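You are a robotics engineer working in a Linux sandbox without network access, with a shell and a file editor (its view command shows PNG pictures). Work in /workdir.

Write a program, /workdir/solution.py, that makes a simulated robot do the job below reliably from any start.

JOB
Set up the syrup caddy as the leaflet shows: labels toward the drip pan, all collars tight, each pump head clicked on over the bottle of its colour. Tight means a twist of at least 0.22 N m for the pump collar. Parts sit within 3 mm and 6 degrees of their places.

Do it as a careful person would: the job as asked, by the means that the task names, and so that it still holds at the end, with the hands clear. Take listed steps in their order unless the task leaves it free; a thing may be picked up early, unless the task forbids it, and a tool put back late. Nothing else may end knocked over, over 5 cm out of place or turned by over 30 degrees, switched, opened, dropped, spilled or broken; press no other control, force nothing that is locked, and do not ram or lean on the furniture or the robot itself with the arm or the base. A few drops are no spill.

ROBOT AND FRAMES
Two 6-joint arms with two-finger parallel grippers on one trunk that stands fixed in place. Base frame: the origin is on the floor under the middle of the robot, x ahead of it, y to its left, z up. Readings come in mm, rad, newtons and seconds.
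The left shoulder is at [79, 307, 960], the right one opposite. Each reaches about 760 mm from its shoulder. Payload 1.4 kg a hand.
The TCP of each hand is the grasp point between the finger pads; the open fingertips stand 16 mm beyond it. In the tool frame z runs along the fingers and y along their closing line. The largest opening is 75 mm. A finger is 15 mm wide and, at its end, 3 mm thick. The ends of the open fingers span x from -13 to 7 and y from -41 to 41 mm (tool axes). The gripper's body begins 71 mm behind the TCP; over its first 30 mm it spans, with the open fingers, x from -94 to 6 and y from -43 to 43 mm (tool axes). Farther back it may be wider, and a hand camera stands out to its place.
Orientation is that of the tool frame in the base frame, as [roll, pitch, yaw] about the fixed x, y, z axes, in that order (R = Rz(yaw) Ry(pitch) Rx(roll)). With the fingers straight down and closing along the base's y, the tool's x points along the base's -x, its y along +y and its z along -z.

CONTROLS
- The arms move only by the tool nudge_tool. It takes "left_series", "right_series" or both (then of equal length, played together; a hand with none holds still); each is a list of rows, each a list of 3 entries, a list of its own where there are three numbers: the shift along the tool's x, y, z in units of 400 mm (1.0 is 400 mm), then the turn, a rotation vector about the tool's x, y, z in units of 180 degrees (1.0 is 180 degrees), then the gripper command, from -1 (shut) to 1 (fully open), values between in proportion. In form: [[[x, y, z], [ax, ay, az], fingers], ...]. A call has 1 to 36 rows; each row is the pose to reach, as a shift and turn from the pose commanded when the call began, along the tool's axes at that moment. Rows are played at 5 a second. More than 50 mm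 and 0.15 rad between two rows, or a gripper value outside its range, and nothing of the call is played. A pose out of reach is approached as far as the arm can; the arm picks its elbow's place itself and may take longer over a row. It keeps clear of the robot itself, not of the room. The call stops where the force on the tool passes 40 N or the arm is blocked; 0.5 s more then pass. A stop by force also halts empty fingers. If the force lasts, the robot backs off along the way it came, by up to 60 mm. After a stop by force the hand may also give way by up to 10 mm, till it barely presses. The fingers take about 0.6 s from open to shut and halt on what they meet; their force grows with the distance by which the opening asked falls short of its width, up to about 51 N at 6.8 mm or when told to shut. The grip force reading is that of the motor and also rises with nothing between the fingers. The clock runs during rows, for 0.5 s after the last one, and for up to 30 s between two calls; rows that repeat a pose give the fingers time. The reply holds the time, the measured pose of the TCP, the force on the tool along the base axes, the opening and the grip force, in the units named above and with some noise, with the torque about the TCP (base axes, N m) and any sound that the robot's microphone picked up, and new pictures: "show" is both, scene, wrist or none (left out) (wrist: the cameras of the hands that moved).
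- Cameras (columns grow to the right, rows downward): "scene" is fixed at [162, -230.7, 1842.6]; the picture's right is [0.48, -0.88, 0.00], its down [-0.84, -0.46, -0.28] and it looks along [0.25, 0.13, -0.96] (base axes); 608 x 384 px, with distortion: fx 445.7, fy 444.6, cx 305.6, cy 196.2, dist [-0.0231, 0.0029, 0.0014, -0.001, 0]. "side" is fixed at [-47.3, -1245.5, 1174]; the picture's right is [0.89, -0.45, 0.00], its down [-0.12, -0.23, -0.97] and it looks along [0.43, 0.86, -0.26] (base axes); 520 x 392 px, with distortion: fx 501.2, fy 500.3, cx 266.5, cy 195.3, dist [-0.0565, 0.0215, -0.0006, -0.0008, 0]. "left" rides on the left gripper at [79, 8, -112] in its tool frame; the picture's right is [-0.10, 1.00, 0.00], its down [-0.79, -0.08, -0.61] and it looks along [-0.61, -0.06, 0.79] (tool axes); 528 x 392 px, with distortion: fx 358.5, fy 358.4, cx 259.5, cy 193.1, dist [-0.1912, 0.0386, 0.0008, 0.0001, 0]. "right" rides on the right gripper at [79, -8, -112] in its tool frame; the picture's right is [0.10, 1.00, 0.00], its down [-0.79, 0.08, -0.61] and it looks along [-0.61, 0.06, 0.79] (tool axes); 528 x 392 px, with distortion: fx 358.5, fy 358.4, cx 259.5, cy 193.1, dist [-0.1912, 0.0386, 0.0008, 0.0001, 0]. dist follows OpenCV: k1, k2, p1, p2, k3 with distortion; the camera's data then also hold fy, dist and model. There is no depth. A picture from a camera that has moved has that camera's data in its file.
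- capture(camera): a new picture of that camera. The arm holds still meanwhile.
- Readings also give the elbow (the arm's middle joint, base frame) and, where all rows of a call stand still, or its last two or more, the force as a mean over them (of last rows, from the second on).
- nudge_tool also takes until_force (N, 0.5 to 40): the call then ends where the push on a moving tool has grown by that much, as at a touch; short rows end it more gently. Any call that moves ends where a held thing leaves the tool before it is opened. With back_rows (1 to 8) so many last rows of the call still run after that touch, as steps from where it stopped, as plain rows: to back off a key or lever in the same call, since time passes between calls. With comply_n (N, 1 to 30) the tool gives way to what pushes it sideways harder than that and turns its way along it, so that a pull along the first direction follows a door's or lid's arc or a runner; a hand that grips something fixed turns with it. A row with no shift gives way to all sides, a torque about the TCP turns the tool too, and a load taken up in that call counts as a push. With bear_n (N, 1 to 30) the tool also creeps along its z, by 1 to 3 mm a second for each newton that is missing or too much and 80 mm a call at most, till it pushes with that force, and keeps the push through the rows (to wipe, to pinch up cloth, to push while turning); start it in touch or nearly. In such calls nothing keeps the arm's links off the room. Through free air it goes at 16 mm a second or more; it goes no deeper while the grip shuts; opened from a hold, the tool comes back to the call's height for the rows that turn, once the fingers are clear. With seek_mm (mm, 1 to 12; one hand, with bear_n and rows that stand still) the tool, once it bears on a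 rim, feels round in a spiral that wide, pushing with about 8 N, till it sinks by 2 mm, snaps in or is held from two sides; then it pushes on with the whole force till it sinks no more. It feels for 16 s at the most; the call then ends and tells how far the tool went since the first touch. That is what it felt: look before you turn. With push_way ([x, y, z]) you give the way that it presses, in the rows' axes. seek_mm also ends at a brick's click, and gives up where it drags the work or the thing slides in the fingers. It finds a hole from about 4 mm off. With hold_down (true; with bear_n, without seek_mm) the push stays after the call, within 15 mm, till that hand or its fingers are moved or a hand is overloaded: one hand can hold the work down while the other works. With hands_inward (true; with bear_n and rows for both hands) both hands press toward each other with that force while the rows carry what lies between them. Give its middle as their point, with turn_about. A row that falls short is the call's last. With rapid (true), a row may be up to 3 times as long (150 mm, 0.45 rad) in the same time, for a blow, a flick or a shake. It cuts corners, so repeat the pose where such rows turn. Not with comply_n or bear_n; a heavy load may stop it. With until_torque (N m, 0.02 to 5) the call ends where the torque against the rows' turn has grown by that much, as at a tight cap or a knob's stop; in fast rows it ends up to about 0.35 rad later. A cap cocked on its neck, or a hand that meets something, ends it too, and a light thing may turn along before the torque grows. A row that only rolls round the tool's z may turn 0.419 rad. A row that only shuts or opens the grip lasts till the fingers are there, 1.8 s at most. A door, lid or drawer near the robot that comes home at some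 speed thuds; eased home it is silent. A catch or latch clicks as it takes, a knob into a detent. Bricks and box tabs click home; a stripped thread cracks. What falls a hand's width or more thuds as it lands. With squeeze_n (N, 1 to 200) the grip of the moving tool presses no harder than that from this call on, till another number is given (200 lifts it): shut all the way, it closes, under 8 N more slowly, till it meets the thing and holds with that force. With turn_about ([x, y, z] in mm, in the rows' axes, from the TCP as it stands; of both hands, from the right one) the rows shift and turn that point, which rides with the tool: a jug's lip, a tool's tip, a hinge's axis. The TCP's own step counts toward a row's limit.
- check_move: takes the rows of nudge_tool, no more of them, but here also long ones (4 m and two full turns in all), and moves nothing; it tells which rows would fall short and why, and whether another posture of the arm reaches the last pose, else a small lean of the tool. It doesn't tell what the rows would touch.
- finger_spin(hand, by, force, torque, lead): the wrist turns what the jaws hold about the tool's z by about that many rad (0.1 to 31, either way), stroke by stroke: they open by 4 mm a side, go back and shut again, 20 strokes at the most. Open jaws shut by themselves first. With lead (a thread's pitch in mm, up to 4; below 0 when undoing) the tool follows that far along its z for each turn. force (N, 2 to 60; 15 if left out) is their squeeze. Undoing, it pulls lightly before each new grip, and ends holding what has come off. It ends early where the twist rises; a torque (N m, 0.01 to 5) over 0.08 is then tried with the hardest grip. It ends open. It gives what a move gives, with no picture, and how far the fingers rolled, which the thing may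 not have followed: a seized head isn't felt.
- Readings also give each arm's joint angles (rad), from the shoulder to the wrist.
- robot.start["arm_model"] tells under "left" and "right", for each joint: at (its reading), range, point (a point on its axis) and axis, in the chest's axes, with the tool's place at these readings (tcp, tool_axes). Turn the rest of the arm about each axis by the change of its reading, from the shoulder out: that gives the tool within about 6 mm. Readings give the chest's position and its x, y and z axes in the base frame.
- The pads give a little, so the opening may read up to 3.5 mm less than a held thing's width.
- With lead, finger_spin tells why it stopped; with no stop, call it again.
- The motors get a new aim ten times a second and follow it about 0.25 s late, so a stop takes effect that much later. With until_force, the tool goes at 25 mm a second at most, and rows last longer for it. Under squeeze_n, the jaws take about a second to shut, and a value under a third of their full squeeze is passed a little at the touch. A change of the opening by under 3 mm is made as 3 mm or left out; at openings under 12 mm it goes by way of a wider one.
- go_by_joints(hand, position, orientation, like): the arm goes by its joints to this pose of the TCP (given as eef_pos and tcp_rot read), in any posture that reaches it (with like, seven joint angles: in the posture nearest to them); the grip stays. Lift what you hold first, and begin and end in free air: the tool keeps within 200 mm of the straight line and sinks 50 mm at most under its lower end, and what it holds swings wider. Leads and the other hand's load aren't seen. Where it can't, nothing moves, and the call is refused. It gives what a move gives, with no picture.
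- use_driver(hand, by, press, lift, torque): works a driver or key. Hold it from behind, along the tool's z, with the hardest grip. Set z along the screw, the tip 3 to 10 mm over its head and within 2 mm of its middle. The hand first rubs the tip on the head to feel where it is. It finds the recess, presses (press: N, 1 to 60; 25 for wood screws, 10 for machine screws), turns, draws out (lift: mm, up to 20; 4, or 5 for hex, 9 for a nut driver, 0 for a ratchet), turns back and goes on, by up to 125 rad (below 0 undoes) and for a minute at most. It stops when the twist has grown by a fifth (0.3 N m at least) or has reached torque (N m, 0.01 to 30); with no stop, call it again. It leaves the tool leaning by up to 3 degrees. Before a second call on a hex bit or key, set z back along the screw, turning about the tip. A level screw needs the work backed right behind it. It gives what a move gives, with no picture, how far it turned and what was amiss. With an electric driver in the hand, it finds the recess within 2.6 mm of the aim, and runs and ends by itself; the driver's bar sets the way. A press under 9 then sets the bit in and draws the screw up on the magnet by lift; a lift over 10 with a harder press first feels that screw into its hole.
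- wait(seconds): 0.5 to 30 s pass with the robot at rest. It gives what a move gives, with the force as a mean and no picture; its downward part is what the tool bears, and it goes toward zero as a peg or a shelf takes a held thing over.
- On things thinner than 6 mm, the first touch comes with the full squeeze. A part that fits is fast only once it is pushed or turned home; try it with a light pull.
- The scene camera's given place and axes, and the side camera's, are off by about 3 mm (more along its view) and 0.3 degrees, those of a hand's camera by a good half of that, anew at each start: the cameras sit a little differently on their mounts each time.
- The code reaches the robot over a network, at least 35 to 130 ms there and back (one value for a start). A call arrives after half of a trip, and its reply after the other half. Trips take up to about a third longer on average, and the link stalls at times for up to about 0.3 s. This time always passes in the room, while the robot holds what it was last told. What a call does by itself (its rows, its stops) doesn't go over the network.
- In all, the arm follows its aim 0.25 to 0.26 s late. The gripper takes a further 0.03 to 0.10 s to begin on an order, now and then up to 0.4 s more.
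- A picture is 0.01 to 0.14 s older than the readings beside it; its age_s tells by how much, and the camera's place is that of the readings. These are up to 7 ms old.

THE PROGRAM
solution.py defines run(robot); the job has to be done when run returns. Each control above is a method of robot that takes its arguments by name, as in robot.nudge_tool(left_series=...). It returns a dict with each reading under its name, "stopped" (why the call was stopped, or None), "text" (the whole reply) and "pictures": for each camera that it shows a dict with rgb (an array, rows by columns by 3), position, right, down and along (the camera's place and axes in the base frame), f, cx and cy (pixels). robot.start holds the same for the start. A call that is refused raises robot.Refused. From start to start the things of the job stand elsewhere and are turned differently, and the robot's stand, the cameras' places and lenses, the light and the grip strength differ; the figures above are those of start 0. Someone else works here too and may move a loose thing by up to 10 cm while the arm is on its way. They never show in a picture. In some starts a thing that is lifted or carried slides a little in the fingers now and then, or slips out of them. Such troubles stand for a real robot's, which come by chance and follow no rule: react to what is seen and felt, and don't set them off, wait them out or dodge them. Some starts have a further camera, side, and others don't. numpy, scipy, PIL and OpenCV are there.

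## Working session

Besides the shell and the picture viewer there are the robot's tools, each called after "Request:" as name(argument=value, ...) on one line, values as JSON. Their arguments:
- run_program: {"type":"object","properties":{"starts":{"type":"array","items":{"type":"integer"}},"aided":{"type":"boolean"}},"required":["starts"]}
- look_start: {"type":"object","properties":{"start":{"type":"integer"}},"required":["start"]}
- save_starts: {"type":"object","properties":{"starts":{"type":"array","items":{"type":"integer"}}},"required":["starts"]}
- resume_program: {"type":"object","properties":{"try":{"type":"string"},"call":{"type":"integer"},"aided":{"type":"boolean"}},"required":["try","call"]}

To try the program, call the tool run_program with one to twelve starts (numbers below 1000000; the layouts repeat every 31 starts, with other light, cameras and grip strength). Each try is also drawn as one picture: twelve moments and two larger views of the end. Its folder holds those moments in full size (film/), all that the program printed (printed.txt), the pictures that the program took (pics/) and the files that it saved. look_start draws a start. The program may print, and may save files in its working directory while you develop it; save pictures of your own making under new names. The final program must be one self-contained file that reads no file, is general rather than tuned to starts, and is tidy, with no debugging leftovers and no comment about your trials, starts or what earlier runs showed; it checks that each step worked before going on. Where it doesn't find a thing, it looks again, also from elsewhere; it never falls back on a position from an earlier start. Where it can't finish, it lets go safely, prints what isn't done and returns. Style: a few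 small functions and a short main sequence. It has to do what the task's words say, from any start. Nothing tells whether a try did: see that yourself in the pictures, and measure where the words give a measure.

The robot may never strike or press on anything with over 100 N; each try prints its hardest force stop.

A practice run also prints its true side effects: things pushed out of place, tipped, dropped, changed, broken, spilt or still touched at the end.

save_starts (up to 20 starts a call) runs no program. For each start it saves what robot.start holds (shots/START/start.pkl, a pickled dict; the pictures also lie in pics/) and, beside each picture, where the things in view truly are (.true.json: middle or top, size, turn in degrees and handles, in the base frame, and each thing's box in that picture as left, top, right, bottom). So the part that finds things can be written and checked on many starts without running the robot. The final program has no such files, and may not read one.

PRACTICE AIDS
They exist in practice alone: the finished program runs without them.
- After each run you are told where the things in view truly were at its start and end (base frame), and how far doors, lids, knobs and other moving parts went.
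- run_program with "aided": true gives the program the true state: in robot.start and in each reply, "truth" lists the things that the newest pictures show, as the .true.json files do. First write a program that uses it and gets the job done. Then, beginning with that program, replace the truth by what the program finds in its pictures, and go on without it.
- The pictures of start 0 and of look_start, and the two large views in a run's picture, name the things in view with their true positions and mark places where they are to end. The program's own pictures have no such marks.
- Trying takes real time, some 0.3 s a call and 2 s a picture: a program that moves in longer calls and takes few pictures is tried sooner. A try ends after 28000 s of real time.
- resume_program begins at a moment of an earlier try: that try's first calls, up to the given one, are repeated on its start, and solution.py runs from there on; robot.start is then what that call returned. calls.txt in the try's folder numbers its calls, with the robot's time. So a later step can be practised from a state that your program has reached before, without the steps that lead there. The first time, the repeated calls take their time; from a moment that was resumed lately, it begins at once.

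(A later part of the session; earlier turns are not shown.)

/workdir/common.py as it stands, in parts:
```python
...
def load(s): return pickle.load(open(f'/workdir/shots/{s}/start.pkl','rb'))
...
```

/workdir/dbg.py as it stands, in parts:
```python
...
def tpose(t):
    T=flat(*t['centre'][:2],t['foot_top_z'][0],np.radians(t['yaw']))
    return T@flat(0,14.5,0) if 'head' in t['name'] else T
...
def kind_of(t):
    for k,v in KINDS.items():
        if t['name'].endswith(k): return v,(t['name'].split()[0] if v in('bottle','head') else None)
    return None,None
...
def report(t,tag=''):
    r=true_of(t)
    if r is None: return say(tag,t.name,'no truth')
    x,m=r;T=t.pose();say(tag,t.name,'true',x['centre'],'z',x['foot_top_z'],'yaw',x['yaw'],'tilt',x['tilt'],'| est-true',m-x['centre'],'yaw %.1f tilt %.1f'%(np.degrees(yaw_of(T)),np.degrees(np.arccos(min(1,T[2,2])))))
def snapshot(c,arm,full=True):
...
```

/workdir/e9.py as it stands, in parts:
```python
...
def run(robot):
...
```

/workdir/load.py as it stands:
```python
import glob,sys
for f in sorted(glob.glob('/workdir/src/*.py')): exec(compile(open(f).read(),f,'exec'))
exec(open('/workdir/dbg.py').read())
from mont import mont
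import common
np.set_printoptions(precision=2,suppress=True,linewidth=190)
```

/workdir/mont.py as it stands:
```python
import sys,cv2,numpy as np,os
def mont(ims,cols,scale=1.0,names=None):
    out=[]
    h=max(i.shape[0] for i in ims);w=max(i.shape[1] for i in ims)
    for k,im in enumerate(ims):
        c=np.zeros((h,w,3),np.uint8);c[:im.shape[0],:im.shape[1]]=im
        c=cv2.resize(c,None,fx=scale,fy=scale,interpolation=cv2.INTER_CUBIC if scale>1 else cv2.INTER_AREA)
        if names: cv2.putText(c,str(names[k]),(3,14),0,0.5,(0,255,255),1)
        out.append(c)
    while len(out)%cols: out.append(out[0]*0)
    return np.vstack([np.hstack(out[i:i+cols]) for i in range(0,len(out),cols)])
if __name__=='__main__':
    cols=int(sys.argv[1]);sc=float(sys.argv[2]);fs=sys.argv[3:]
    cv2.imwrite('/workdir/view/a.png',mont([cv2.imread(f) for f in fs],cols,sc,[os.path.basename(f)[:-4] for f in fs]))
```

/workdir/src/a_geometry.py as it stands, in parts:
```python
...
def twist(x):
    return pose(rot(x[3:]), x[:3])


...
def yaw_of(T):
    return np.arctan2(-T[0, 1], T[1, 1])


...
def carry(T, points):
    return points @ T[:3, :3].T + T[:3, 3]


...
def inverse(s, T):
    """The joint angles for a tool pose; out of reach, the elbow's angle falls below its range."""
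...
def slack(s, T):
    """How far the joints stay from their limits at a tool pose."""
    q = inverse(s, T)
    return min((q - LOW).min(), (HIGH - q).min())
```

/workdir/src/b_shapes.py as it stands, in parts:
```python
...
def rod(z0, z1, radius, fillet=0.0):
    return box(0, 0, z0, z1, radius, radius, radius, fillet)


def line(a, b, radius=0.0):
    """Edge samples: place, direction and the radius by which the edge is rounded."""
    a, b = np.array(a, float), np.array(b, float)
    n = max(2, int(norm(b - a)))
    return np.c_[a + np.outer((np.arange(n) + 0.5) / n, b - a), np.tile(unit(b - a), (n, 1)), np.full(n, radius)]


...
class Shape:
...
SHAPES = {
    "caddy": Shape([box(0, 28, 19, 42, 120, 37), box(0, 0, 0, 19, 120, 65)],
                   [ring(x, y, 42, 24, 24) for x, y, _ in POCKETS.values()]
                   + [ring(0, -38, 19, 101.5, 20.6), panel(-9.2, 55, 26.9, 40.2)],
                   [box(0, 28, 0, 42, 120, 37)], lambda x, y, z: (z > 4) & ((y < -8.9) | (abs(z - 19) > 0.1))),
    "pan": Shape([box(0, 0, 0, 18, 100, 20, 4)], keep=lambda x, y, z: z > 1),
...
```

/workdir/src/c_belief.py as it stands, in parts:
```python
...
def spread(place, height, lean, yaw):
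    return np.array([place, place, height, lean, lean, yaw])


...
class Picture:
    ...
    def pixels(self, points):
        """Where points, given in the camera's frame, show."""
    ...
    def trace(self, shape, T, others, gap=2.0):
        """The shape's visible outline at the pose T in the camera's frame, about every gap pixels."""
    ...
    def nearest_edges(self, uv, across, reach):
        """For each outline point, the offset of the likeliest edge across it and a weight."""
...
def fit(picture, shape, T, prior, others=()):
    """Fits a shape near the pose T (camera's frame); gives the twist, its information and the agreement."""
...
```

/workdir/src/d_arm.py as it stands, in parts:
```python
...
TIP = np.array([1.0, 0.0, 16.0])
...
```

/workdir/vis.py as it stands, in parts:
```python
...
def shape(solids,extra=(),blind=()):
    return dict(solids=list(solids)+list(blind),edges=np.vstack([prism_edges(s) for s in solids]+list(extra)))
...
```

```bash
cd /workdir && cat runs/014_start28/say.txt | cut -c1-230 | grep -v "caddy true" | sed 's/ | est-true/ e/' | head -170
```

```text
[15 723s] left [ 22.6   1.2  -2.7 -42.6  24.5 -49.4]
[22 736s] right [ 3.8 -1.2 -1.6 -1.7 19.9 37.2]
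[28 751s] stroke 0 yaw -49.2 tip [ -1.   -0.6 127. ] [0.02, 0.01, 0.06] [-2.2, -1.6, -0.2] 34.00 12.80
[29 751s]  collar true [480.0, -171.0, 882.0] z [874.0, 890.0] yaw -115.00 tilt 1 e [0.8 0.8 0.3] yaw 5.2 tilt 0.2
[34 765s] stroke 1 yaw -49.4 tip [ -0.1  -1.4 126.4] [0.04, 0.0, 0.02] [-0.7, -0.5, 0.5] 34.30 11.30
[35 765s]  collar true [480.0, -171.0, 881.0] z [873.0, 889.0] yaw 126.00 tilt 0 e [0.8 0.8 1.3] yaw 5.2 tilt 0.2
[41 782s] stroke 2 yaw -49.7 tip [ -0.3  -2.4 125. ] [0.02, 0.0, 0.05] [-2.9, -1.6, 0.0] 34.70 13.20
[42 782s]  collar true [479.0, -172.0, 881.0] z [872.0, 889.0] yaw 7.00 tilt 1 e [1.8 1.8 1.3] yaw 5.2 tilt 0.2
[47 796s] stroke 3 yaw -49.6 tip [ -1.   -1.4 126.1] [0.04, -0.06, 0.06] [-3.6, -1.6, -0.7] 34.30 13.00
[48 796s]  collar true [479.0, -171.0, 880.0] z [872.0, 888.0] yaw -112.00 tilt 1 e [1.8 0.8 2.3] yaw 5.2 tilt 0.2
[53 810s] stroke 4 yaw -49.5 tip [ -1.8  -0.8 125. ] [0.01, -0.02, 0.05] [-2.9, -1.3, 0.4] 34.30 11.30
[54 810s]  collar true [480.0, -172.0, 879.0] z [871.0, 887.0] yaw 129.00 tilt 1 e [0.8 1.8 3.3] yaw 5.2 tilt 0.2
[59 825s] stroke 5 yaw -49.5 tip [ -0.5  -0.7 123.8] [0.01, 0.01, 0.04] [-4.2, -2.3, -1.4] 34.70 9.70
[60 825s]  collar true [480.0, -170.0, 878.0] z [870.0, 886.0] yaw 11.00 tilt 0 e [ 0.8 -0.2  4.3] yaw 5.2 tilt 0.2
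[65 839s] stroke 6 yaw -49.8 tip [ -1.   -1.6 121.1] [0.04, -0.06, -0.02] [-3.2, -0.8, -0.1] 34.70 12.80
[66 839s]  collar true [479.0, -172.0, 878.0] z [870.0, 886.0] yaw -109.00 tilt 1 e [1.8 1.8 4.3] yaw 5.2 tilt 0.2
[71 853s] stroke 7 yaw -49.4 tip [ -0.7  -1.7 122.2] [0.0, 0.02, 0.07] [-3.1, -1.0, -0.4] 34.30 12.50
[72 853s]  collar true [479.0, -171.0, 877.0] z [869.0, 885.0] yaw 133.00 tilt 1 e [1.8 0.8 5.3] yaw 5.2 tilt 0.2
[77 868s] stroke 8 yaw -49.5 tip [ -0.6  -0.7 122.4] [0.07, -0.01, 0.06] [-2.6, -0.9, 0.3] 34.30 9.90
[78 868s]  collar true [480.0, -170.0, 876.0] z [868.0, 884.0] yaw 15.00 tilt 0 e [ 0.8 -0.2  6.3] yaw 5.2 tilt 0.2
[83 880s] !! nudge_tool stopped in row 6 (right hand): the torque grew by the amount asked; the commanded pose is now the measured one []
[84 881s] stroke 9 yaw 31.6 tip [ -3.3  -0.  121.1] [-0.01, -0.03, -0.01] [0.4, -0.4, -0.4] 34.00 8.40
[85 881s]  collar true [479.0, -170.0, 876.0] z [868.0, 884.0] yaw 0.00 tilt 0 e [ 1.8 -0.2  6.3] yaw 5.2 tilt 0.2
[90 890s] hard 33.00 53.20
[91 890s]  collar true [481.0, -170.0, 876.0] z [868.0, 884.0] yaw 0.00 tilt 1 e [-0.2 -0.2  6.3] yaw 5.2 tilt 0.2
[91 890s]  red bottle true [480.0, -170.0, 815.0] z [752.0, 879.0] yaw -102.00 tilt 1 e [0.5 0.  0.2] yaw -100.7 tilt 0.1
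[91 890s]  pump true [481.0, -170.0, 845.0] z [778.0, 912.0] yaw -77.00 tilt 1 e [-0.3 -0.1 -1.1] yaw -74.0 tilt 0.2
[92 892s] ramp 67 yaw 68.7 [0.0, -0.08, 0.16] [1.3, 1.1, 1.2] 33.00
[93 892s]  collar true [481.0, -170.0, 876.0] z [868.0, 884.0] yaw -2.00 tilt 1 e [-0.2 -0.2  6.3] yaw 5.2 tilt 0.2
[94 894s] ramp 64 yaw 65.4 [-0.07, -0.05, 0.18] [2.4, 1.0, 1.6] 33.00
[95 894s]  collar true [481.0, -170.0, 876.0] z [868.0, 884.0] yaw -5.00 tilt 1 e [-0.2 -0.2  6.3] yaw 5.2 tilt 0.2
[96 896s] ramp 61 yaw 62.8 [-0.05, -0.11, 0.21] [1.7, 0.8, 0.5] 33.00
[97 896s]  collar true [481.0, -170.0, 876.0] z [868.0, 884.0] yaw -7.00 tilt 1 e [-0.2 -0.2  6.3] yaw 5.2 tilt 0.2
[98 899s] ramp 58 yaw 60.2 [-0.07, -0.03, 0.21] [2.4, 0.3, 2.5] 33.00
[99 899s]  collar true [481.0, -170.0, 876.0] z [868.0, 884.0] yaw -10.00 tilt 1 e [-0.2 -0.2  6.3] yaw 5.2 tilt 0.2
[100 901s] ramp 55 yaw 58.0 [-0.06, -0.16, 0.31] [0.4, 1.0, 1.7] 33.00
[101 901s]  collar true [481.0, -170.0, 876.0] z [868.0, 884.0] yaw -12.00 tilt 1 e [-0.2 -0.2  6.3] yaw 5.2 tilt 0.2
[102 903s] ramp 52 yaw 55.7 [-0.1, -0.16, 0.45] [2.1, 0.2, 1.3] 33.00
[103 903s]  collar true [480.0, -170.0, 876.0] z [868.0, 884.0] yaw -14.00 tilt 0 e [ 0.8 -0.2  6.3] yaw 5.2 tilt 0.2
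[104 905s] ramp 49 yaw 52.5 [-0.18, -0.13, 0.49] [1.4, -0.3, 2.5] 33.00
[105 905s]  collar true [480.0, -170.0, 876.0] z [868.0, 884.0] yaw -17.00 tilt 0 e [ 0.8 -0.2  6.3] yaw 5.2 tilt 0.2
[106 907s] ramp 46 yaw 50.5 [-0.13, -0.12, 0.68] [3.1, -0.1, 1.5] 33.00
[107 907s]  collar true [480.0, -170.0, 876.0] z [868.0, 884.0] yaw -19.00 tilt 0 e [ 0.8 -0.2  6.3] yaw 5.2 tilt 0.2
[108 910s] ramp 43 yaw 48.0 [-0.2, -0.07, 0.64] [2.0, 0.3, -0.3] 33.00
[109 910s]  collar true [480.0, -170.0, 876.0] z [868.0, 884.0] yaw -21.00 tilt 0 e [ 0.8 -0.2  6.3] yaw 5.2 tilt 0.2
[110 912s] ramp 40 yaw 45.3 [-0.14, -0.05, 0.76] [1.1, -0.2, 2.3] 33.00
[111 912s]  collar true [480.0, -170.0, 876.0] z [868.0, 884.0] yaw -24.00 tilt 0 e [ 0.8 -0.2  6.3] yaw 5.2 tilt 0.2
[112 914s] ramp 37 yaw 42.7 [-0.1, 0.0, 0.8] [2.4, -0.4, 0.8] 33.00
[113 914s]  collar true [480.0, -170.0, 876.0] z [868.0, 884.0] yaw -26.00 tilt 0 e [ 0.8 -0.2  6.3] yaw 5.2 tilt 0.2
[114 916s] ramp 34 yaw 40.0 [-0.05, 0.02, 0.92] [0.7, -0.5, -0.4] 33.30
[115 916s]  collar true [480.0, -170.0, 876.0] z [868.0, 884.0] yaw -27.00 tilt 0 e [ 0.8 -0.2  6.3] yaw 5.2 tilt 0.2
[116 918s] ramp 31 yaw 36.9 [-0.1, 0.07, 0.82] [3.0, -0.5, 2.1] 33.70
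[117 918s]  collar true [480.0, -170.0, 876.0] z [868.0, 884.0] yaw -29.00 tilt 0 e [ 0.8 -0.2  6.3] yaw 5.2 tilt 0.2
[118 920s] ramp 28 yaw 33.9 [-0.1, -0.08, 0.72] [-4.0, -2.5, 0.4] 33.70
[119 920s]  collar true [480.0, -170.0, 876.0] z [868.0, 884.0] yaw -30.00 tilt 0 e [ 0.8 -0.2  6.3] yaw 5.2 tilt 0.2
[120 922s] ramp 25 yaw 30.6 [-0.06, 0.01, 0.82] [0.5, -1.9, -0.1] 34.00
[121 922s]  collar true [480.0, -170.0, 876.0] z [868.0, 884.0] yaw -31.00 tilt 0 e [ 0.8 -0.2  6.3] yaw 5.2 tilt 0.2
[122 925s] ramp 22 yaw 27.1 [-0.07, -0.07, 0.81] [-1.4, -1.7, -0.2] 34.30
[123 925s]  collar true [480.0, -170.0, 876.0] z [868.0, 884.0] yaw -32.00 tilt 0 e [ 0.8 -0.2  6.3] yaw 5.2 tilt 0.2
[124 927s] ramp 19 yaw 23.5 [-0.06, 0.03, 0.6] [2.2, 0.2, 2.5] 34.30
[125 927s]  collar true [480.0, -170.0, 876.0] z [868.0, 884.0] yaw -33.00 tilt 0 e [ 0.8 -0.2  6.3] yaw 5.2 tilt 0.2
[126 929s] ramp 16 yaw 20.5 [0.01, 0.04, 0.65] [2.2, -0.5, 0.7] 34.30
[127 929s]  collar true [480.0, -170.0, 876.0] z [868.0, 884.0] yaw -33.00 tilt 0 e [ 0.8 -0.2  6.3] yaw 5.2 tilt 0.2
[128 931s] ramp 13 yaw 16.7 [-0.03, -0.02, 0.52] [-2.4, -1.9, 0.3] 34.30
[129 931s]  collar true [480.0, -170.0, 876.0] z [868.0, 884.0] yaw -34.00 tilt 0 e [ 0.8 -0.2  6.3] yaw 5.2 tilt 0.2
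[130 933s] ramp 10 yaw 13.8 [-0.03, -0.01, 0.52] [0.0, -1.8, 0.3] 34.30
[131 933s]  collar true [480.0, -170.0, 876.0] z [868.0, 884.0] yaw -34.00 tilt 0 e [ 0.8 -0.2  6.3] yaw 5.2 tilt 0.2
[132 935s] ramp 7 yaw 10.2 [-0.03, -0.01, 0.45] [2.1, -0.4, -0.6] 34.00
[133 935s]  collar true [480.0, -170.0, 876.0] z [868.0, 884.0] yaw -34.00 tilt 0 e [ 0.8 -0.2  6.3] yaw 5.2 tilt 0.2
[134 938s] ramp 4 yaw 6.9 [-0.01, 0.04, 0.36] [-1.3, -1.0, -0.3] 33.70
[135 938s]  collar true [480.0, -170.0, 876.0] z [868.0, 884.0] yaw -34.00 tilt 0 e [ 0.8 -0.2  6.3] yaw 5.2 tilt 0.2
[136 940s] ramp 1 yaw 3.3 [-0.04, 0.02, 0.33] [2.2, 0.0, 0.9] 33.70
[137 940s]  collar true [480.0, -170.0, 876.0] z [868.0, 884.0] yaw -34.00 tilt 0 e [ 0.8 -0.2  6.3] yaw 5.2 tilt 0.2
[138 942s] ramp -2 yaw 1.2 [-0.04, 0.03, 0.45] [0.8, 0.5, 0.2] 33.70
[139 942s]  collar true [480.0, -170.0, 876.0] z [868.0, 884.0] yaw -34.00 tilt 0 e [ 0.8 -0.2  6.3] yaw 5.2 tilt 0.2
[140 944s] ramp -5 yaw -0.7 [0.01, 0.05, 0.58] [1.0, -0.9, 0.2] 33.30
[141 944s]  collar true [480.0, -170.0, 876.0] z [868.0, 884.0] yaw -35.00 tilt 0 e [ 0.8 -0.2  6.3] yaw 5.2 tilt 0.2
[142 946s] ramp -8 yaw -2.9 [-0.01, 0.02, 0.73] [-0.3, -2.0, 0.2] 33.30
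[143 946s]  collar true [480.0, -170.0, 876.0] z [868.0, 884.0] yaw -36.00 tilt 0 e [ 0.8 -0.2  6.3] yaw 5.2 tilt 0.2
[144 949s] ramp -11 yaw -5.9 [0.05, -0.09, 0.78] [0.6, -1.8, -0.3] 33.70
[145 949s]  collar true [480.0, -170.0, 876.0] z [868.0, 884.0] yaw -36.00 tilt 0 e [ 0.8 -0.2  6.3] yaw 5.2 tilt 0.2
[146 951s] ramp -14 yaw -8.4 [0.01, -0.02, 0.78] [0.1, -1.9, -0.2] 33.70
[147 951s]  collar true [480.0, -170.0, 876.0] z [868.0, 884.0] yaw -37.00 tilt 0 e [ 0.8 -0.2  6.3] yaw 5.2 tilt 0.2
[148 953s] ramp -17 yaw -11.5 [0.0, -0.02, 0.81] [-0.1, -1.3, 0.3] 34.00
[149 953s]  collar true [480.0, -170.0, 876.0] z [868.0, 884.0] yaw -38.00 tilt 0 e [ 0.8 -0.2  6.3] yaw 5.2 tilt 0.2
[153 958s]  collar true [480.0, -170.0, 876.0] z [868.0, 884.0] yaw -38.00 tilt 0 e [ 0.8 -0.3  6.3] yaw 5.2 tilt 0.2
[153 958s]  red bottle true [480.0, -170.0, 815.0] z [752.0, 878.0] yaw -103.00 tilt 0 e [ 0.5 -0.   0.1] yaw -100.8 tilt 0.1
[153 958s]  pump true [480.0, -170.0, 845.0] z [778.0, 912.0] yaw -83.00 tilt 0 e [ 0.7 -0.1 -1.1] yaw -74.0 tilt 0.2
[153 958s] move red head left True tilt 45.00 yaws [-136.  -41.] [ 480. -170.  904.]
[165 985s]   look q=0.46 w=25.5 red head true [217.0, -50.0, 753.0] z [740.0, 765.0] yaw 165.00 tilt 0 e [0.9 2.  0.9] yaw 162.2 tilt 0.9
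[167 987s]   look q=0.45 w=25.5 red head true [214.0, -46.0, 769.0] z [756.0, 782.0] yaw 165.00 tilt 1 e [0.7 2.4 0.8] yaw 162.2 tilt 1.7
[169 994s]   look q=0.34 w=25.5 red head true [469.0, -168.0, 945.0] z [932.0, 958.0] yaw -99.00 tilt 1 e [-0.1  0.9  0.8] yaw -101.9 tilt 1.0
[174 1003s]   look q=0.43 w=25.5 red head true [464.0, -170.0, 925.0] z [912.0, 938.0] yaw -98.00 tilt 1 e [0.5 1.1 0.5] yaw -101.4 tilt 0.5
[179 1011s]   look q=0.34 w=25.8 red head true [466.0, -168.0, 926.0] z [912.0, 940.0] yaw -98.00 tilt 3 e [0.1 0.7 1.6] yaw -101.0 tilt 0.4
[179 1011s] hover 13 [-0.1 -0.3 10.8 -0.3  0.2  0. ]
[181 1018s] down 1 [ 1.7  1.6  7.5  0.6 -0.5 -0.2]
[181 1018s] down tip [ 483.3 -173.6  921.1] lag [-12.8   6.  -20.1] F [-1.3, 1.3, 3.0] M [0.01, -0.01, 0.0] w 25.80 36.70
[182 1018s]   look q=0.37 w=25.8 red head true [468.0, -170.0, 924.0] z [910.0, 938.0] yaw -99.00 tilt 3 e [0.3 1.2 0.5] yaw -101.2 tilt 0.8
[184 1022s] !! nudge_tool None ['heard: thud, thud']
[185 1024s] !! nudge_tool None ['heard: thud, thud']
[186 1024s]  red head true [671.0, -143.0, 9.0] z [-12.0, 30.0] yaw 2.00 tilt 83 e [-201.5  -27.3  915.8] yaw -101.2 tilt 1.3
[186 1024s] press spring right yaw/tilt [60. 12.] e25 [  0.  131.3  81.2  21.1  -2.4  -1. ]
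[195 1045s] 4 tip [-2.8 -1.  -8. ] turn [-0.9  1.   0.3] lag [ 0.4 -0.3 -0.2 -0.2 -0.1 -0.2] F [-1.1, 0.1, -0.4]
[196 1045s]  red head true [671.0, -143.0, 9.0] z [-12.0, 30.0] yaw 2.00 tilt 83 e [-201.6  -27.3  915.9] yaw -101.2 tilt 1.3
[197 1047s] 8 tip [ -8.1  -2.6 -19.2] turn [-2.3  2.5  0.6] lag [ 0.1 -0.5  0.6 -0.3  0.  -0.2] F [-2.8, -0.5, -0.5]
[197 1047s] ['clock: 1047.3']
[198 1047s]  red head true [671.0, -143.0, 9.0] z [-12.0, 30.0] yaw 2.00 tilt 83 e [-201.6  -27.3  915.9] yaw -101.2 tilt 1.3
[199 1049s] 12 tip [-13.4  -3.8 -32.7] turn [-4.1  4.2  1. ] lag [ 0.3 -0.8 -1.4  0.1 -0.2 -0.2] F [2.4, 0.4, 0.2]
[200 1049s]  red head true [671.0, -143.0, 9.0] z [-12.0, 30.0] yaw 2.00 tilt 83 e [-201.6  -27.3  915.9] yaw -101.2 tilt 1.3
[201 1052s] 16 tip [-17.9  -5.1 -41. ] turn [-5.1  5.4  1. ] lag [ 1.3 -0.3  1.6 -0.4  0.1  0.1] F [0.1, -0.1, 0.4]
[202 1052s]  red head true [671.0, -143.0, 9.0] z [-12.0, 30.0] yaw 2.00 tilt 83 e [-201.6  -27.3  915.9] yaw -101.2 tilt 1.3
[203 1054s] 20 tip [-19.5  -5.6 -45.8] turn [-5.7  6.   1.2] lag [ 4.3  2.4  8.  -1.2  1.   0.1] F [1.8, -0.1, 4.3]
[204 1054s]  red head true [671.0, -143.0, 9.0] z [-12.0, 30.0] yaw 2.00 tilt 83 e [-201.6  -27.3  915.9] yaw -101.2 tilt 1.3
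[205 1056s] 24 tip [-20.5  -5.9 -46.3] turn [-5.8  6.2  1.2] lag [ 9.3  4.3 18.2 -2.5  2.4  0.5] F [-1.2, 0.1, 4.6]
[206 1056s]  red head true [671.0, -143.0, 9.0] z [-12.0, 30.0] yaw 2.00 tilt 83 e [-201.6  -27.3  915.9] yaw -101.2 tilt 1.3
[207 1058s] 28 tip [-21.7  -6.2 -47.1] turn [-6.1  6.5  1.2] lag [14.5  6.  27.7 -3.7  3.6  0.8] F [2.3, 0.5, 12.4]
[208 1058s]  red head true [671.0, -143.0, 9.0] z [-12.0, 30.0] yaw 2.00 tilt 83 e [-201.6  -27.3  915.9] yaw -101.2 tilt 1.3
[210 1061s]  red head true [671.0, -143.0, 9.0] z [-12.0, 30.0] yaw 2.00 tilt 83 e [-201.6  -27.3  915.9] yaw -101.2 tilt 1.3
[210 1061s]  red bottle true [479.0, -170.0, 815.0] z [752.0, 878.0] yaw -101.00 tilt 0 e [ 1.5 -0.1  0.3] yaw -101.1 tilt 0.1
[210 1061s] move blue head right True tilt 40.00 yaws [37. 20.] [ 465. -247.  903.]
[233 1093s] XX Failed('the fingers missed the blue head')
[233 1093s] move yellow head right True tilt 30.00 yaws [16. 18.] [495. -93. 903.]
[256 1135s] XX Failed('the fingers missed the yellow head')
```

```bash
cd /workdir
ls runs/014_start28/o/*.jpg | tr '\n' ' ' | sed 's#runs/014_start28/o/##g'; grep "caddy true" runs/014_start28/say.txt | awk '{print $5,$6,$7,$12}' | uniq -c; python3 mont.py 3 0.55 $(ls runs/014_start28/o/02[1-5]*.jpg | head -9)
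```

```text
0011.jpg 0013.jpg 0015.jpg 0018.jpg 0020.jpg 0022.jpg 0025.jpg 0088.jpg 0153.jpg 0157.jpg 0161.jpg 0165.jpg 0167.jpg 0169.jpg 0174.jpg 0179.jpg 0182.jpg 0186.jpg 0190.jpg 0213.jpg 0218.jpg 0223.jpg 0228.jpg 0236.jpg 0241.jpg 0246.jpg 0251.jpg      32 [452.0, -165.0, 761.0] -101.00
```

View /workdir/view/a.png

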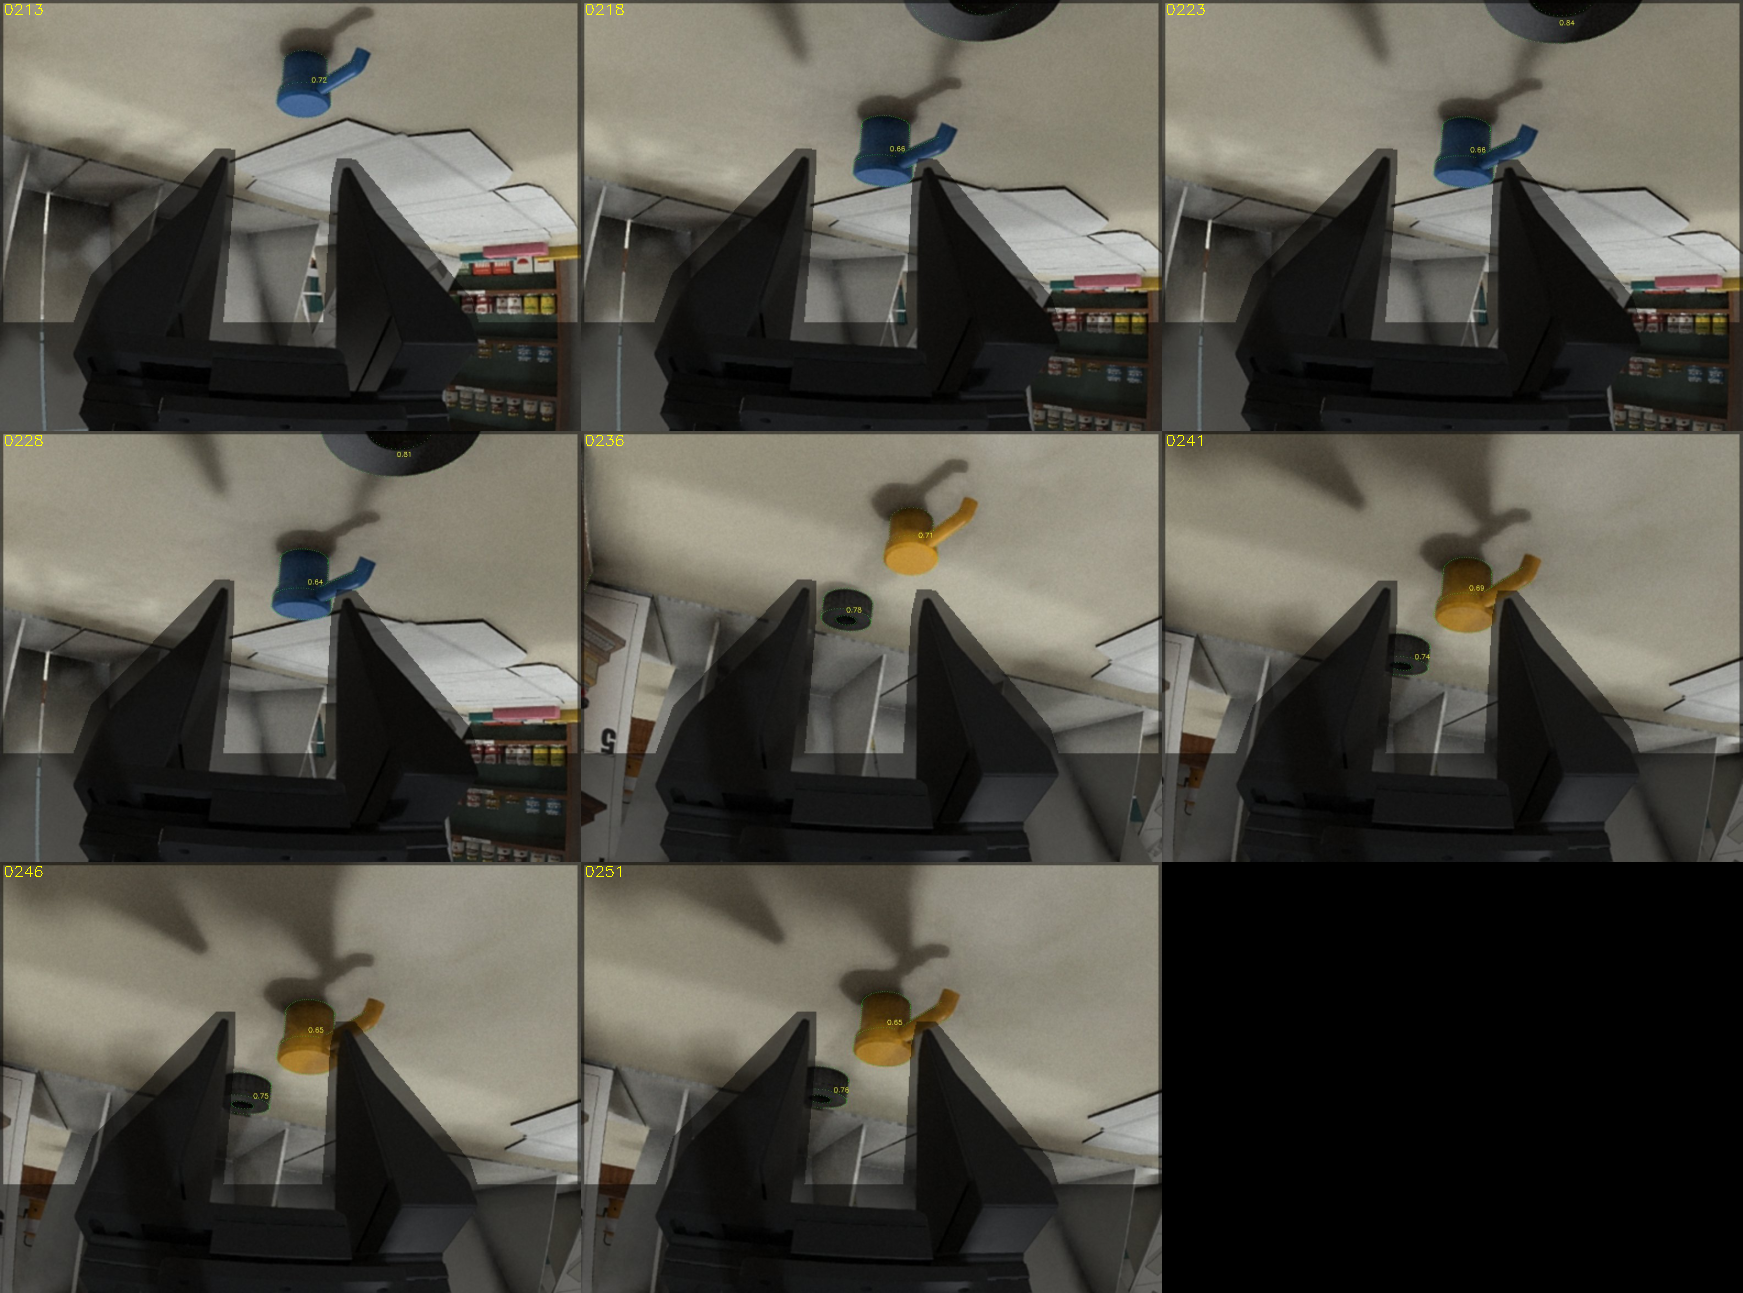

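```bash
cd /workdir && grep -n "" runs/014_start28/calls.txt | tail -52 | cut -c1-200; cat > t15.py <<'E'
from load import *
for n in (213,218,223,228,236,241,246,251):
    d=pickle.load(open('runs/014_start28/o/%04d.pkl'%n,'rb'));p=d['post'];T=p['tool']
    col='blue' if n<230 else 'yellow'
    H=[t[2] for t in p['things'] if t[0]=='head' and t[1]==col][0]
    print(n,'head in tool',carry(inv(T)@H,np.array([0,0,11.])),'q',inverse(-1,T),'slack',slack(-1,T),'yaw',np.degrees(yaw_of(T)), carry(T,TIP))
E
python3 t15.py
```

```text
600:600 1056.0 s nudge_tool
601:601 1056.1 s capture
602:602 1058.4 s nudge_tool
603:603 1058.5 s capture
604:604 1061.4 s nudge_tool
605:605 1061.5 s capture
606:606 1062.9 s nudge_tool
607:607 1066.8 s nudge_tool
608:608 1067.0 s capture
609:609 1069.8 s nudge_tool
610:610 1071.8 s nudge_tool
611:611 1073.8 s nudge_tool
612:612 1074.7 s nudge_tool
613:613 1074.8 s capture
614:614 1075.8 s nudge_tool
615:615 1076.6 s nudge_tool
616:616 1077.5 s nudge_tool
617:617 1078.3 s nudge_tool
618:618 1078.4 s capture
619:619 1079.4 s nudge_tool
620:620 1080.2 s nudge_tool
621:621 1081.1 s nudge_tool
622:622 1081.9 s nudge_tool
623:623 1082.0 s capture
624:624 1084.9 s nudge_tool
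625:625 1086.9 s nudge_tool
626:626 1088.9 s nudge_tool
627:627 1090.9 s nudge_tool
628:628 1093.2 s nudge_tool
629:629 1094.7 s nudge_tool
630:630 1097.5 s nudge_tool
631:631 1097.7 s capture
632:632 1100.5 s nudge_tool
633:633 1102.5 s nudge_tool
634:634 1104.5 s nudge_tool
635:635 1106.6 s nudge_tool
636:636 1106.7 s capture
637:637 1108.9 s nudge_tool
638:638 1111.0 s nudge_tool
639:639 1113.0 s nudge_tool
640:640 1115.1 s nudge_tool
641:641 1115.2 s capture
642:642 1117.4 s nudge_tool
643:643 1119.4 s nudge_tool
644:644 1121.5 s nudge_tool
645:645 1123.5 s nudge_tool
646:646 1123.6 s capture
647:647 1126.4 s nudge_tool
648:648 1128.4 s nudge_tool
649:649 1130.5 s nudge_tool
650:650 1132.5 s nudge_tool
651:651 1134.7 s nudge_tool
213 head in tool [17.06  8.21 79.55] q [1.24 1.   1.06 0.47 1.92 0.47] slack 0.6065125947922083 yaw 38.41475230152558 [293.68 253.5  810.15]
218 head in tool [-2.95  8.67 45.22] q [1.24 1.12 0.97 0.47 1.94 0.48] slack 0.5178367219909477 yaw 37.39556712082064 [298.34 258.45 771.5 ]
223 head in tool [-3.64  8.72 45.42] q [1.24 1.13 0.96 0.47 1.94 0.48] slack 0.5134387164098912 yaw 37.29321463931797 [297.74 258.49 771.15]
228 head in tool [-4.15  8.75 45.17] q [1.24 1.13 0.97 0.47 1.93 0.48] slack 0.5177258943796832 yaw 37.27865158743184 [297.53 258.29 770.64]
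236 head in tool [ 6.53 22.33 74.22] q [0.96 0.84 1.3  0.61 1.91 0.61] slack 0.8524288642818518 yaw 15.95303748967272 [385.94 104.94 804.92]
241 head in tool [-5.9   9.55 39.36] q [0.96 0.94 1.26 0.54 1.88 0.6 ] slack 0.8129658231341581 yaw 17.096180776678096 [389.27 117.21 768.25]
246 head in tool [-9.49 11.77 36.1 ] q [0.96 0.95 1.27 0.54 1.89 0.6 ] slack 0.8150492501365814 yaw 16.88686579795655 [388.36 114.8  763.94]
251 head in tool [-7.15  9.42 38.63] q [0.96 0.94 1.27 0.54 1.88 0.6 ] slack 0.8172958283818537 yaw 17.077776035762458 [388.47 117.21 767.03]
```

```bash
cd /workdir && cat > zoom.py <<'E'
from load import *
def snap(run,n):
    return pickle.load(open('runs/%s/o/%04d.pkl'%(run,n),'rb'))
class Cam:
    def __init__(s,T,m): s.T=T;s.m=m
    def pose(s): return s.T
    def local(s): return s.m
def crop(run,n,kind,colour=None,k=6,size=110,lines=True,off=(0,0,0),which=None,when='post'):
    d=snap(run,n);p=d[when];pic=Picture(d['data'],Cam(p['cam'],p['mount']),p['opening']);back=inv(p['cam'])
    c=[t for t in p['things'] if t[0]==kind and (colour is None or t[1]==colour)]
    uvs=[pic.pixels(carry(back@t[2],SHAPES[kind].middle+off)) for t in c]
    i=which if which is not None else int(np.argmin([norm(u-[260,190]) for u in uvs]));u=uvs[i]
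    x0,y0=int(u[0]-size/2),int(u[1]-size/2)
    rgb=np.pad(d['data']['rgb'],((200,200),(200,200),(0,0)))[y0+200:y0+200+size,x0+200:x0+200+size,::-1]
    im=cv2.resize((255*(rgb/255.)**.7).astype(np.uint8),None,fx=k,fy=k,interpolation=cv2.INTER_CUBIC)
    if lines:
        for t in p['things']:
            uv=pic.trace(SHAPES[t[0]],back@t[2],[(SHAPES[o[0]],back@o[2]) for o in p['things'] if o is not t],2)[0]
            for a,b in uv: cv2.circle(im,(int((a-x0+.5)*k),int((b-y0+.5)*k)),1,(0,255,0),-1)
    cv2.putText(im,'%s %d'%(run[:3],n),(2,14),0,.5,(0,255,255),1);return im
def sheet(ims,cols):
    h=max(i.shape[0] for i in ims);w=max(i.shape[1] for i in ims)
    S=np.zeros((h*((len(ims)+cols-1)//cols),w*cols,3),np.uint8)
    for j,i in enumerate(ims): S[j//cols*h:j//cols*h+i.shape[0],j%cols*w:j%cols*w+i.shape[1]]=i
    cv2.imwrite('view/a.png',S)
E
python3 -c "
from zoom import *
R='014_start28'
sheet([crop(R,218,'head','blue',4,120),crop(R,169,'head','red',3,160,off=(0,15,-20)),crop(R,179,'head','red',3,160,off=(0,15,-15)),crop(R,190,'pump',None,3,160,off=(0,0,45)),crop(R,25,'pump',None,3,160,off=(0,0,45)),crop(R,153,'pump',None,3,160,off=(0,0,45))],3)"
```

```text
(no output)
```

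View /workdir/view/a.png

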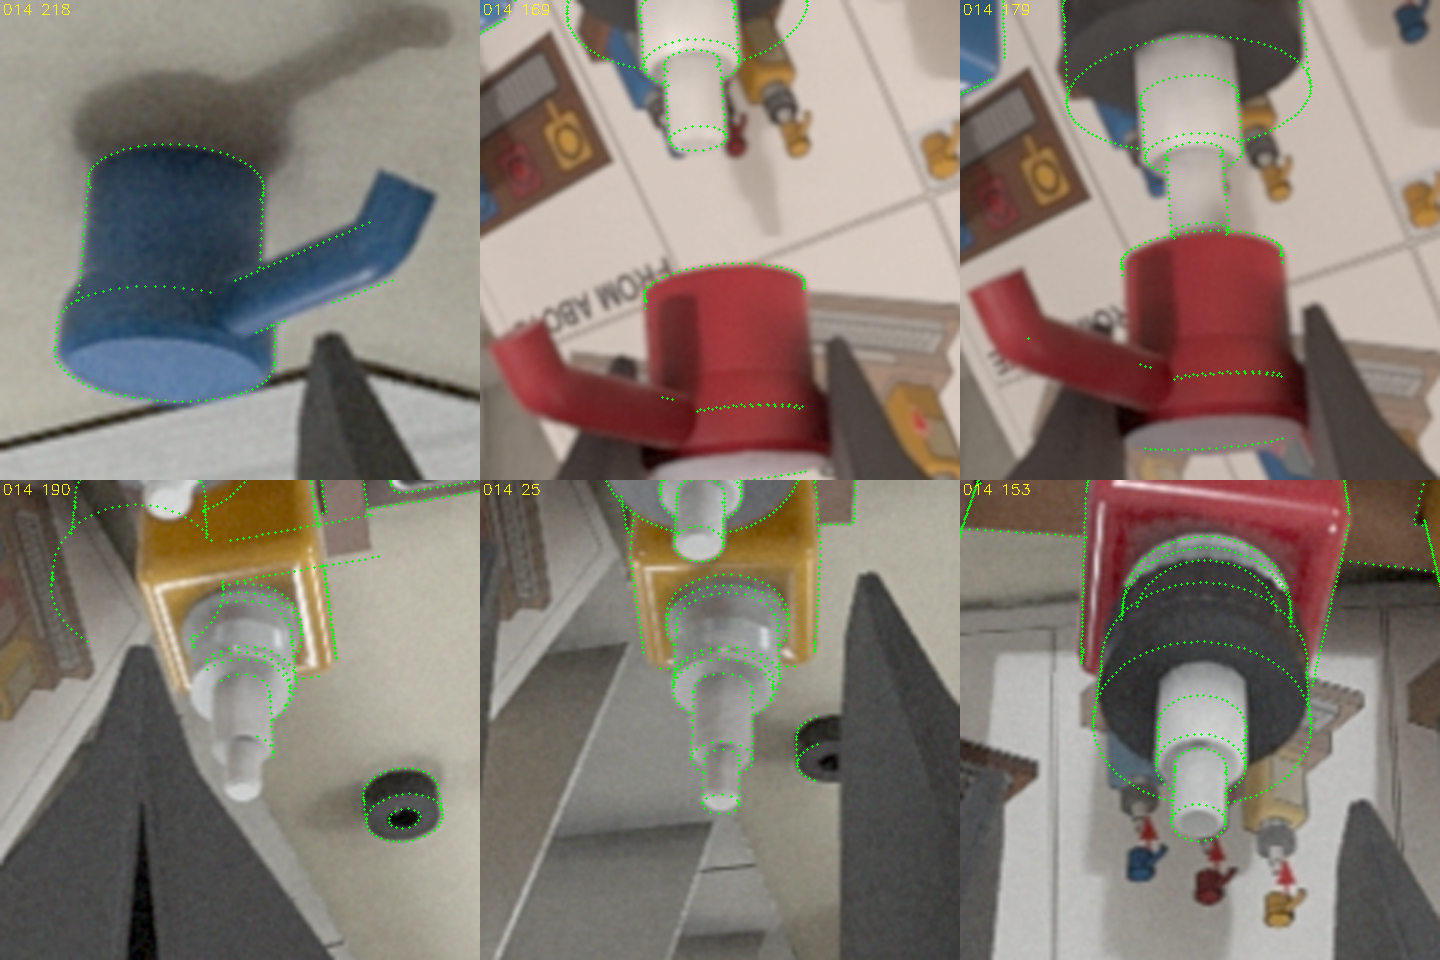

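```bash
cd /workdir && cat > refit.py <<'E'
from zoom import *
import time
def gather(kind,runs,far=330,most=40,held=False,test=None):
    out=[]
    for run in runs:
        for f in sorted(glob.glob('runs/%s/o/*.pkl'%run)):
            d=pickle.load(open(f,'rb'));p=d['post'];back=inv(p['cam']);pic=None
            for t,q in zip(p['things'],d['q']):
                if t[0]!=kind or t[3]!=held or q is None or norm(carry(back@t[2],SHAPES[kind].middle))>far: continue
                c=[x for x in d['truth'] if kind_of(x)==(t[0],t[1]) and 'size' in x]
                if not c: continue
                x=min(c,key=lambda x:norm(tpose(x)[:3,3]-t[2][:3,3]));T=tpose(x)
                if x['tilt']>0 or norm(T[:3,3]-t[2][:3,3])>8 or (test and not test(T)): continue
                pic=pic or Picture(d['data'],Cam(p['cam'],p['mount']),p['opening'])
                out.append((pic,back@T,[(o[0],back@o[2]) for o in p['things'] if o is not t],(run[:3],int(f[-8:-4]))))
    idx=np.unique(np.linspace(0,len(out)-1,min(most,len(out))).astype(int));return [out[i] for i in idx]
def local(pic,shape,T,others,prior,x=None,n=2):
    x=np.zeros(6) if x is None else x;stiff=inv(prior)
    for reach in (3,2,1.5)[-n:]:
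        uv,across,flow,_=pic.trace(shape,T@twist(x),others)
        if len(uv)<14: return x,None
        offset,weight=pic.nearest_edges(uv,across,reach);H=np.einsum('na,nai->ni',across,flow);offset=offset+H@x
        for _ in range(4):
            w=weight/(1+((offset-H@x)*3/reach)**2)**2;x=np.linalg.solve(H.T@(H*w[:,None])+stiff,H.T@(w*offset))
    return x,(weight/(1+((offset-H@x)/.5)**2)).mean()
def refit(make,p,data,steps,prior=np.diag(spread(1.2,1.2,.002,.008)**2),rounds=3):
    data=[(pic,T,[(SHAPES[k],P) for k,P in o if norm(P[:3,3]-T[:3,3])<150],n) for pic,T,o,n in data]
    def init(): 
        s=make(**p);return [(fit(pic,s,T,prior,o) or [np.zeros(6)])[0] for pic,T,o,_ in data]
    def score(p):
        s=make(**p);v=[local(pic,s,T,o,prior,x,1)[1] for (pic,T,o,_),x in zip(data,xs)];return np.mean([a for a in v if a is not None])
    for r in range(rounds):
        xs=init();best=score(p)
        for k,st in steps.items():
            st=st/1.6**r
            for sg in (1,-1):
                moved=False
                while True:
                    q=dict(p);q[k]=round(p[k]+sg*st,2);v=score(q)
                    if v<=best+2e-4: break
                    p,best,moved=q,v,True
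                if moved: break
        print(r,round(best,3),p,'mean x',np.mean(xs,0)*[1,1,1,57,57,57],flush=True)
    return p
RUNS=['011_start28','012_start28','013_start28','014_start28']
E
cat > t16.py <<'E'
from refit import *
def head(rb,zb,rc,zc,f,z0,y1,z1,y2,z2,r):
    return Shape([rod(zc,25,rc,f),rod(0,zb,rb)],[line((0,-15,z0),(0,y1+2,z1+(z0-z1)*2/22),r),line((0,y1+(y2-y1)*.25,z1+(z2-z1)*.25),(0,y2,z2),r)],[rod(zb,zc+1,rb)],keep=lambda x,y,z:(y<-14)|(abs(z-zb)>.01))
D=gather('head',RUNS,260,30);print(len(D))
refit(head,dict(rb=11.2,zb=16,rc=13.5,zc=18,f=1.5,z0=20.5,y1=-36,z1=18.5,y2=-39.5,z2=10,r=3.2),D,dict(z1=1,z0=1,y1=1,y2=1,z2=1.5,r=.3,rb=.3,rc=.3,zc=1,f=.5))
E
time python3 t16.py
```

```text
13
0 0.353 {'rb': 11.5, 'zb': 16, 'rc': 13.5, 'zc': 17.0, 'f': 1.5, 'z0': 19.5, 'y1': -39.0, 'z1': 19.5, 'y2': -39.5, 'z2': 13.0, 'r': 3.2} mean x [ 0.45  0.11  0.44 -0.   -0.   -0.02]
1 0.365 {'rb': 11.31, 'zb': 16, 'rc': 13.31, 'zc': 16.38, 'f': 1.5, 'z0': 19.5, 'y1': -37.13, 'z1': 19.5, 'y2': -40.74, 'z2': 13.0, 'r': 3.2} mean x [0.21 0.55 0.25 0.   0.   0.03]
2 0.399 {'rb': 11.43, 'zb': 16, 'rc': 13.31, 'zc': 16.38, 'f': 1.7, 'z0': 19.89, 'y1': -35.96, 'z1': 19.5, 'y2': -40.35, 'z2': 13.0, 'r': 3.44} mean x [0.46 0.24 0.44 0.   0.   0.08]
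real	0m3.783s
user	0m4.481s
sys	0m0.176s
```

```bash
cd /workdir && cat >> refit.py <<'E'
def evolve(make,p,data,steps,prior=np.diag(spread(1.2,1.2,.002,.008)**2),rounds=8,pop=24):
    data=[(pic,T,[(SHAPES[k],P) for k,P in o if norm(P[:3,3]-T[:3,3])<150],n) for pic,T,o,n in data];rng=np.random.default_rng(0)
    keys=list(steps);m=np.array([p[k] for k in keys],float);sd=np.array([steps[k] for k in keys],float)
    P=lambda v:{**p,**dict(zip(keys,np.round(v,2).tolist()))}
    for r in range(rounds):
        if r%3==0: s=make(**P(m));xs=[(fit(pic,s,T,prior,o) or [np.zeros(6)])[0] for pic,T,o,_ in data]
        V=m+sd*rng.normal(size=(pop,len(m)));sc=[]
        for v in V:
            s=make(**P(v));a=[local(pic,s,T,o,prior,x,1)[1] for (pic,T,o,_),x in zip(data,xs)];sc.append(np.mean([b for b in a if b is not None]))
        top=V[np.argsort(sc)[-pop//4:]];m=top.mean(0);sd=.6*sd+.4*top.std(0)
    print(round(max(sc),3),P(m),'mean x',np.mean(xs,0)*[1,1,1,57,57,57],flush=True);return P(m)
def show(shape,data,n=6,k=4,size=110,prior=np.diag(spread(1.2,1.2,.002,.008)**2),at=None):
    ims=[];data=sorted(data,key=lambda d:d[1][2,3])[:2*n:2] if len(data)>=2*n else data[:n]
    for pic,T,o,name in data:
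        o=[(SHAPES[k_],P) for k_,P in o];T=T@twist(fit(pic,shape,T,prior,o)[0]);u=pic.pixels(carry(T,shape.middle if at is None else np.array(at,float)));x0,y0=int(u[0]-size/2),int(u[1]-size/2)
        rgb=np.pad(pic.data['rgb'],((200,200),(200,200),(0,0)))[y0+200:y0+200+size,x0+200:x0+200+size,::-1]
        im=cv2.resize((255*(rgb/255.)**.7).astype(np.uint8),None,fx=k,fy=k,interpolation=cv2.INTER_CUBIC)
        for a,b in pic.trace(shape,T,o,2)[0]: cv2.circle(im,(int((a-x0+.5)*k),int((b-y0+.5)*k)),1,(0,255,0),-1)
        cv2.putText(im,'%s %d'%name,(2,14),0,.5,(0,255,255),1);ims.append(im)
    sheet(ims,3)
E
cat > t16.py <<'E'
from refit import *
def head(rb,zb,rc,zc,f,z0,y1,z1,y2,z2,r,r2):
    return Shape([rod(zc,25,rc,f),rod(0,zb,rb)],[line((0,-15,z0),(0,y1+2,z1+(z0-z1)*2/22),r),line((0,y1+(y2-y1)*.25,z1+(z2-z1)*.25),(0,y2,z2),r2)],[rod(zb,zc+1,rb)],keep=lambda x,y,z:(y<-14)|(abs(z-zb)>.01))
D=gather('head',RUNS,330,36);print(len(D))
p=evolve(head,dict(rb=11.4,zb=16,rc=13.4,zc=17,f=1.5,z0=20,y1=-36,z1=19,y2=-40,z2=11,r=3.3,r2=3.2),D,dict(z1=1,z0=1,y1=1.5,y2=1.5,z2=1.5,r=.3,r2=.3,rb=.3,rc=.3,zc=1,f=.3),rounds=14,pop=32)
show(head(**p),D)
E
time python3 t16.py
```

```text
14
0.405 {'rb': 11.37, 'zb': 16, 'rc': 13.36, 'zc': 16.2, 'f': 1.73, 'z0': 20.02, 'y1': -36.43, 'z1': 19.53, 'y2': -40.03, 'z2': 13.29, 'r': 3.53, 'r2': 3.45} mean x [ 0.43  0.25  0.45 -0.    0.   -0.03]
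real	0m15.659s
user	0m17.314s
sys	0m0.157s
```

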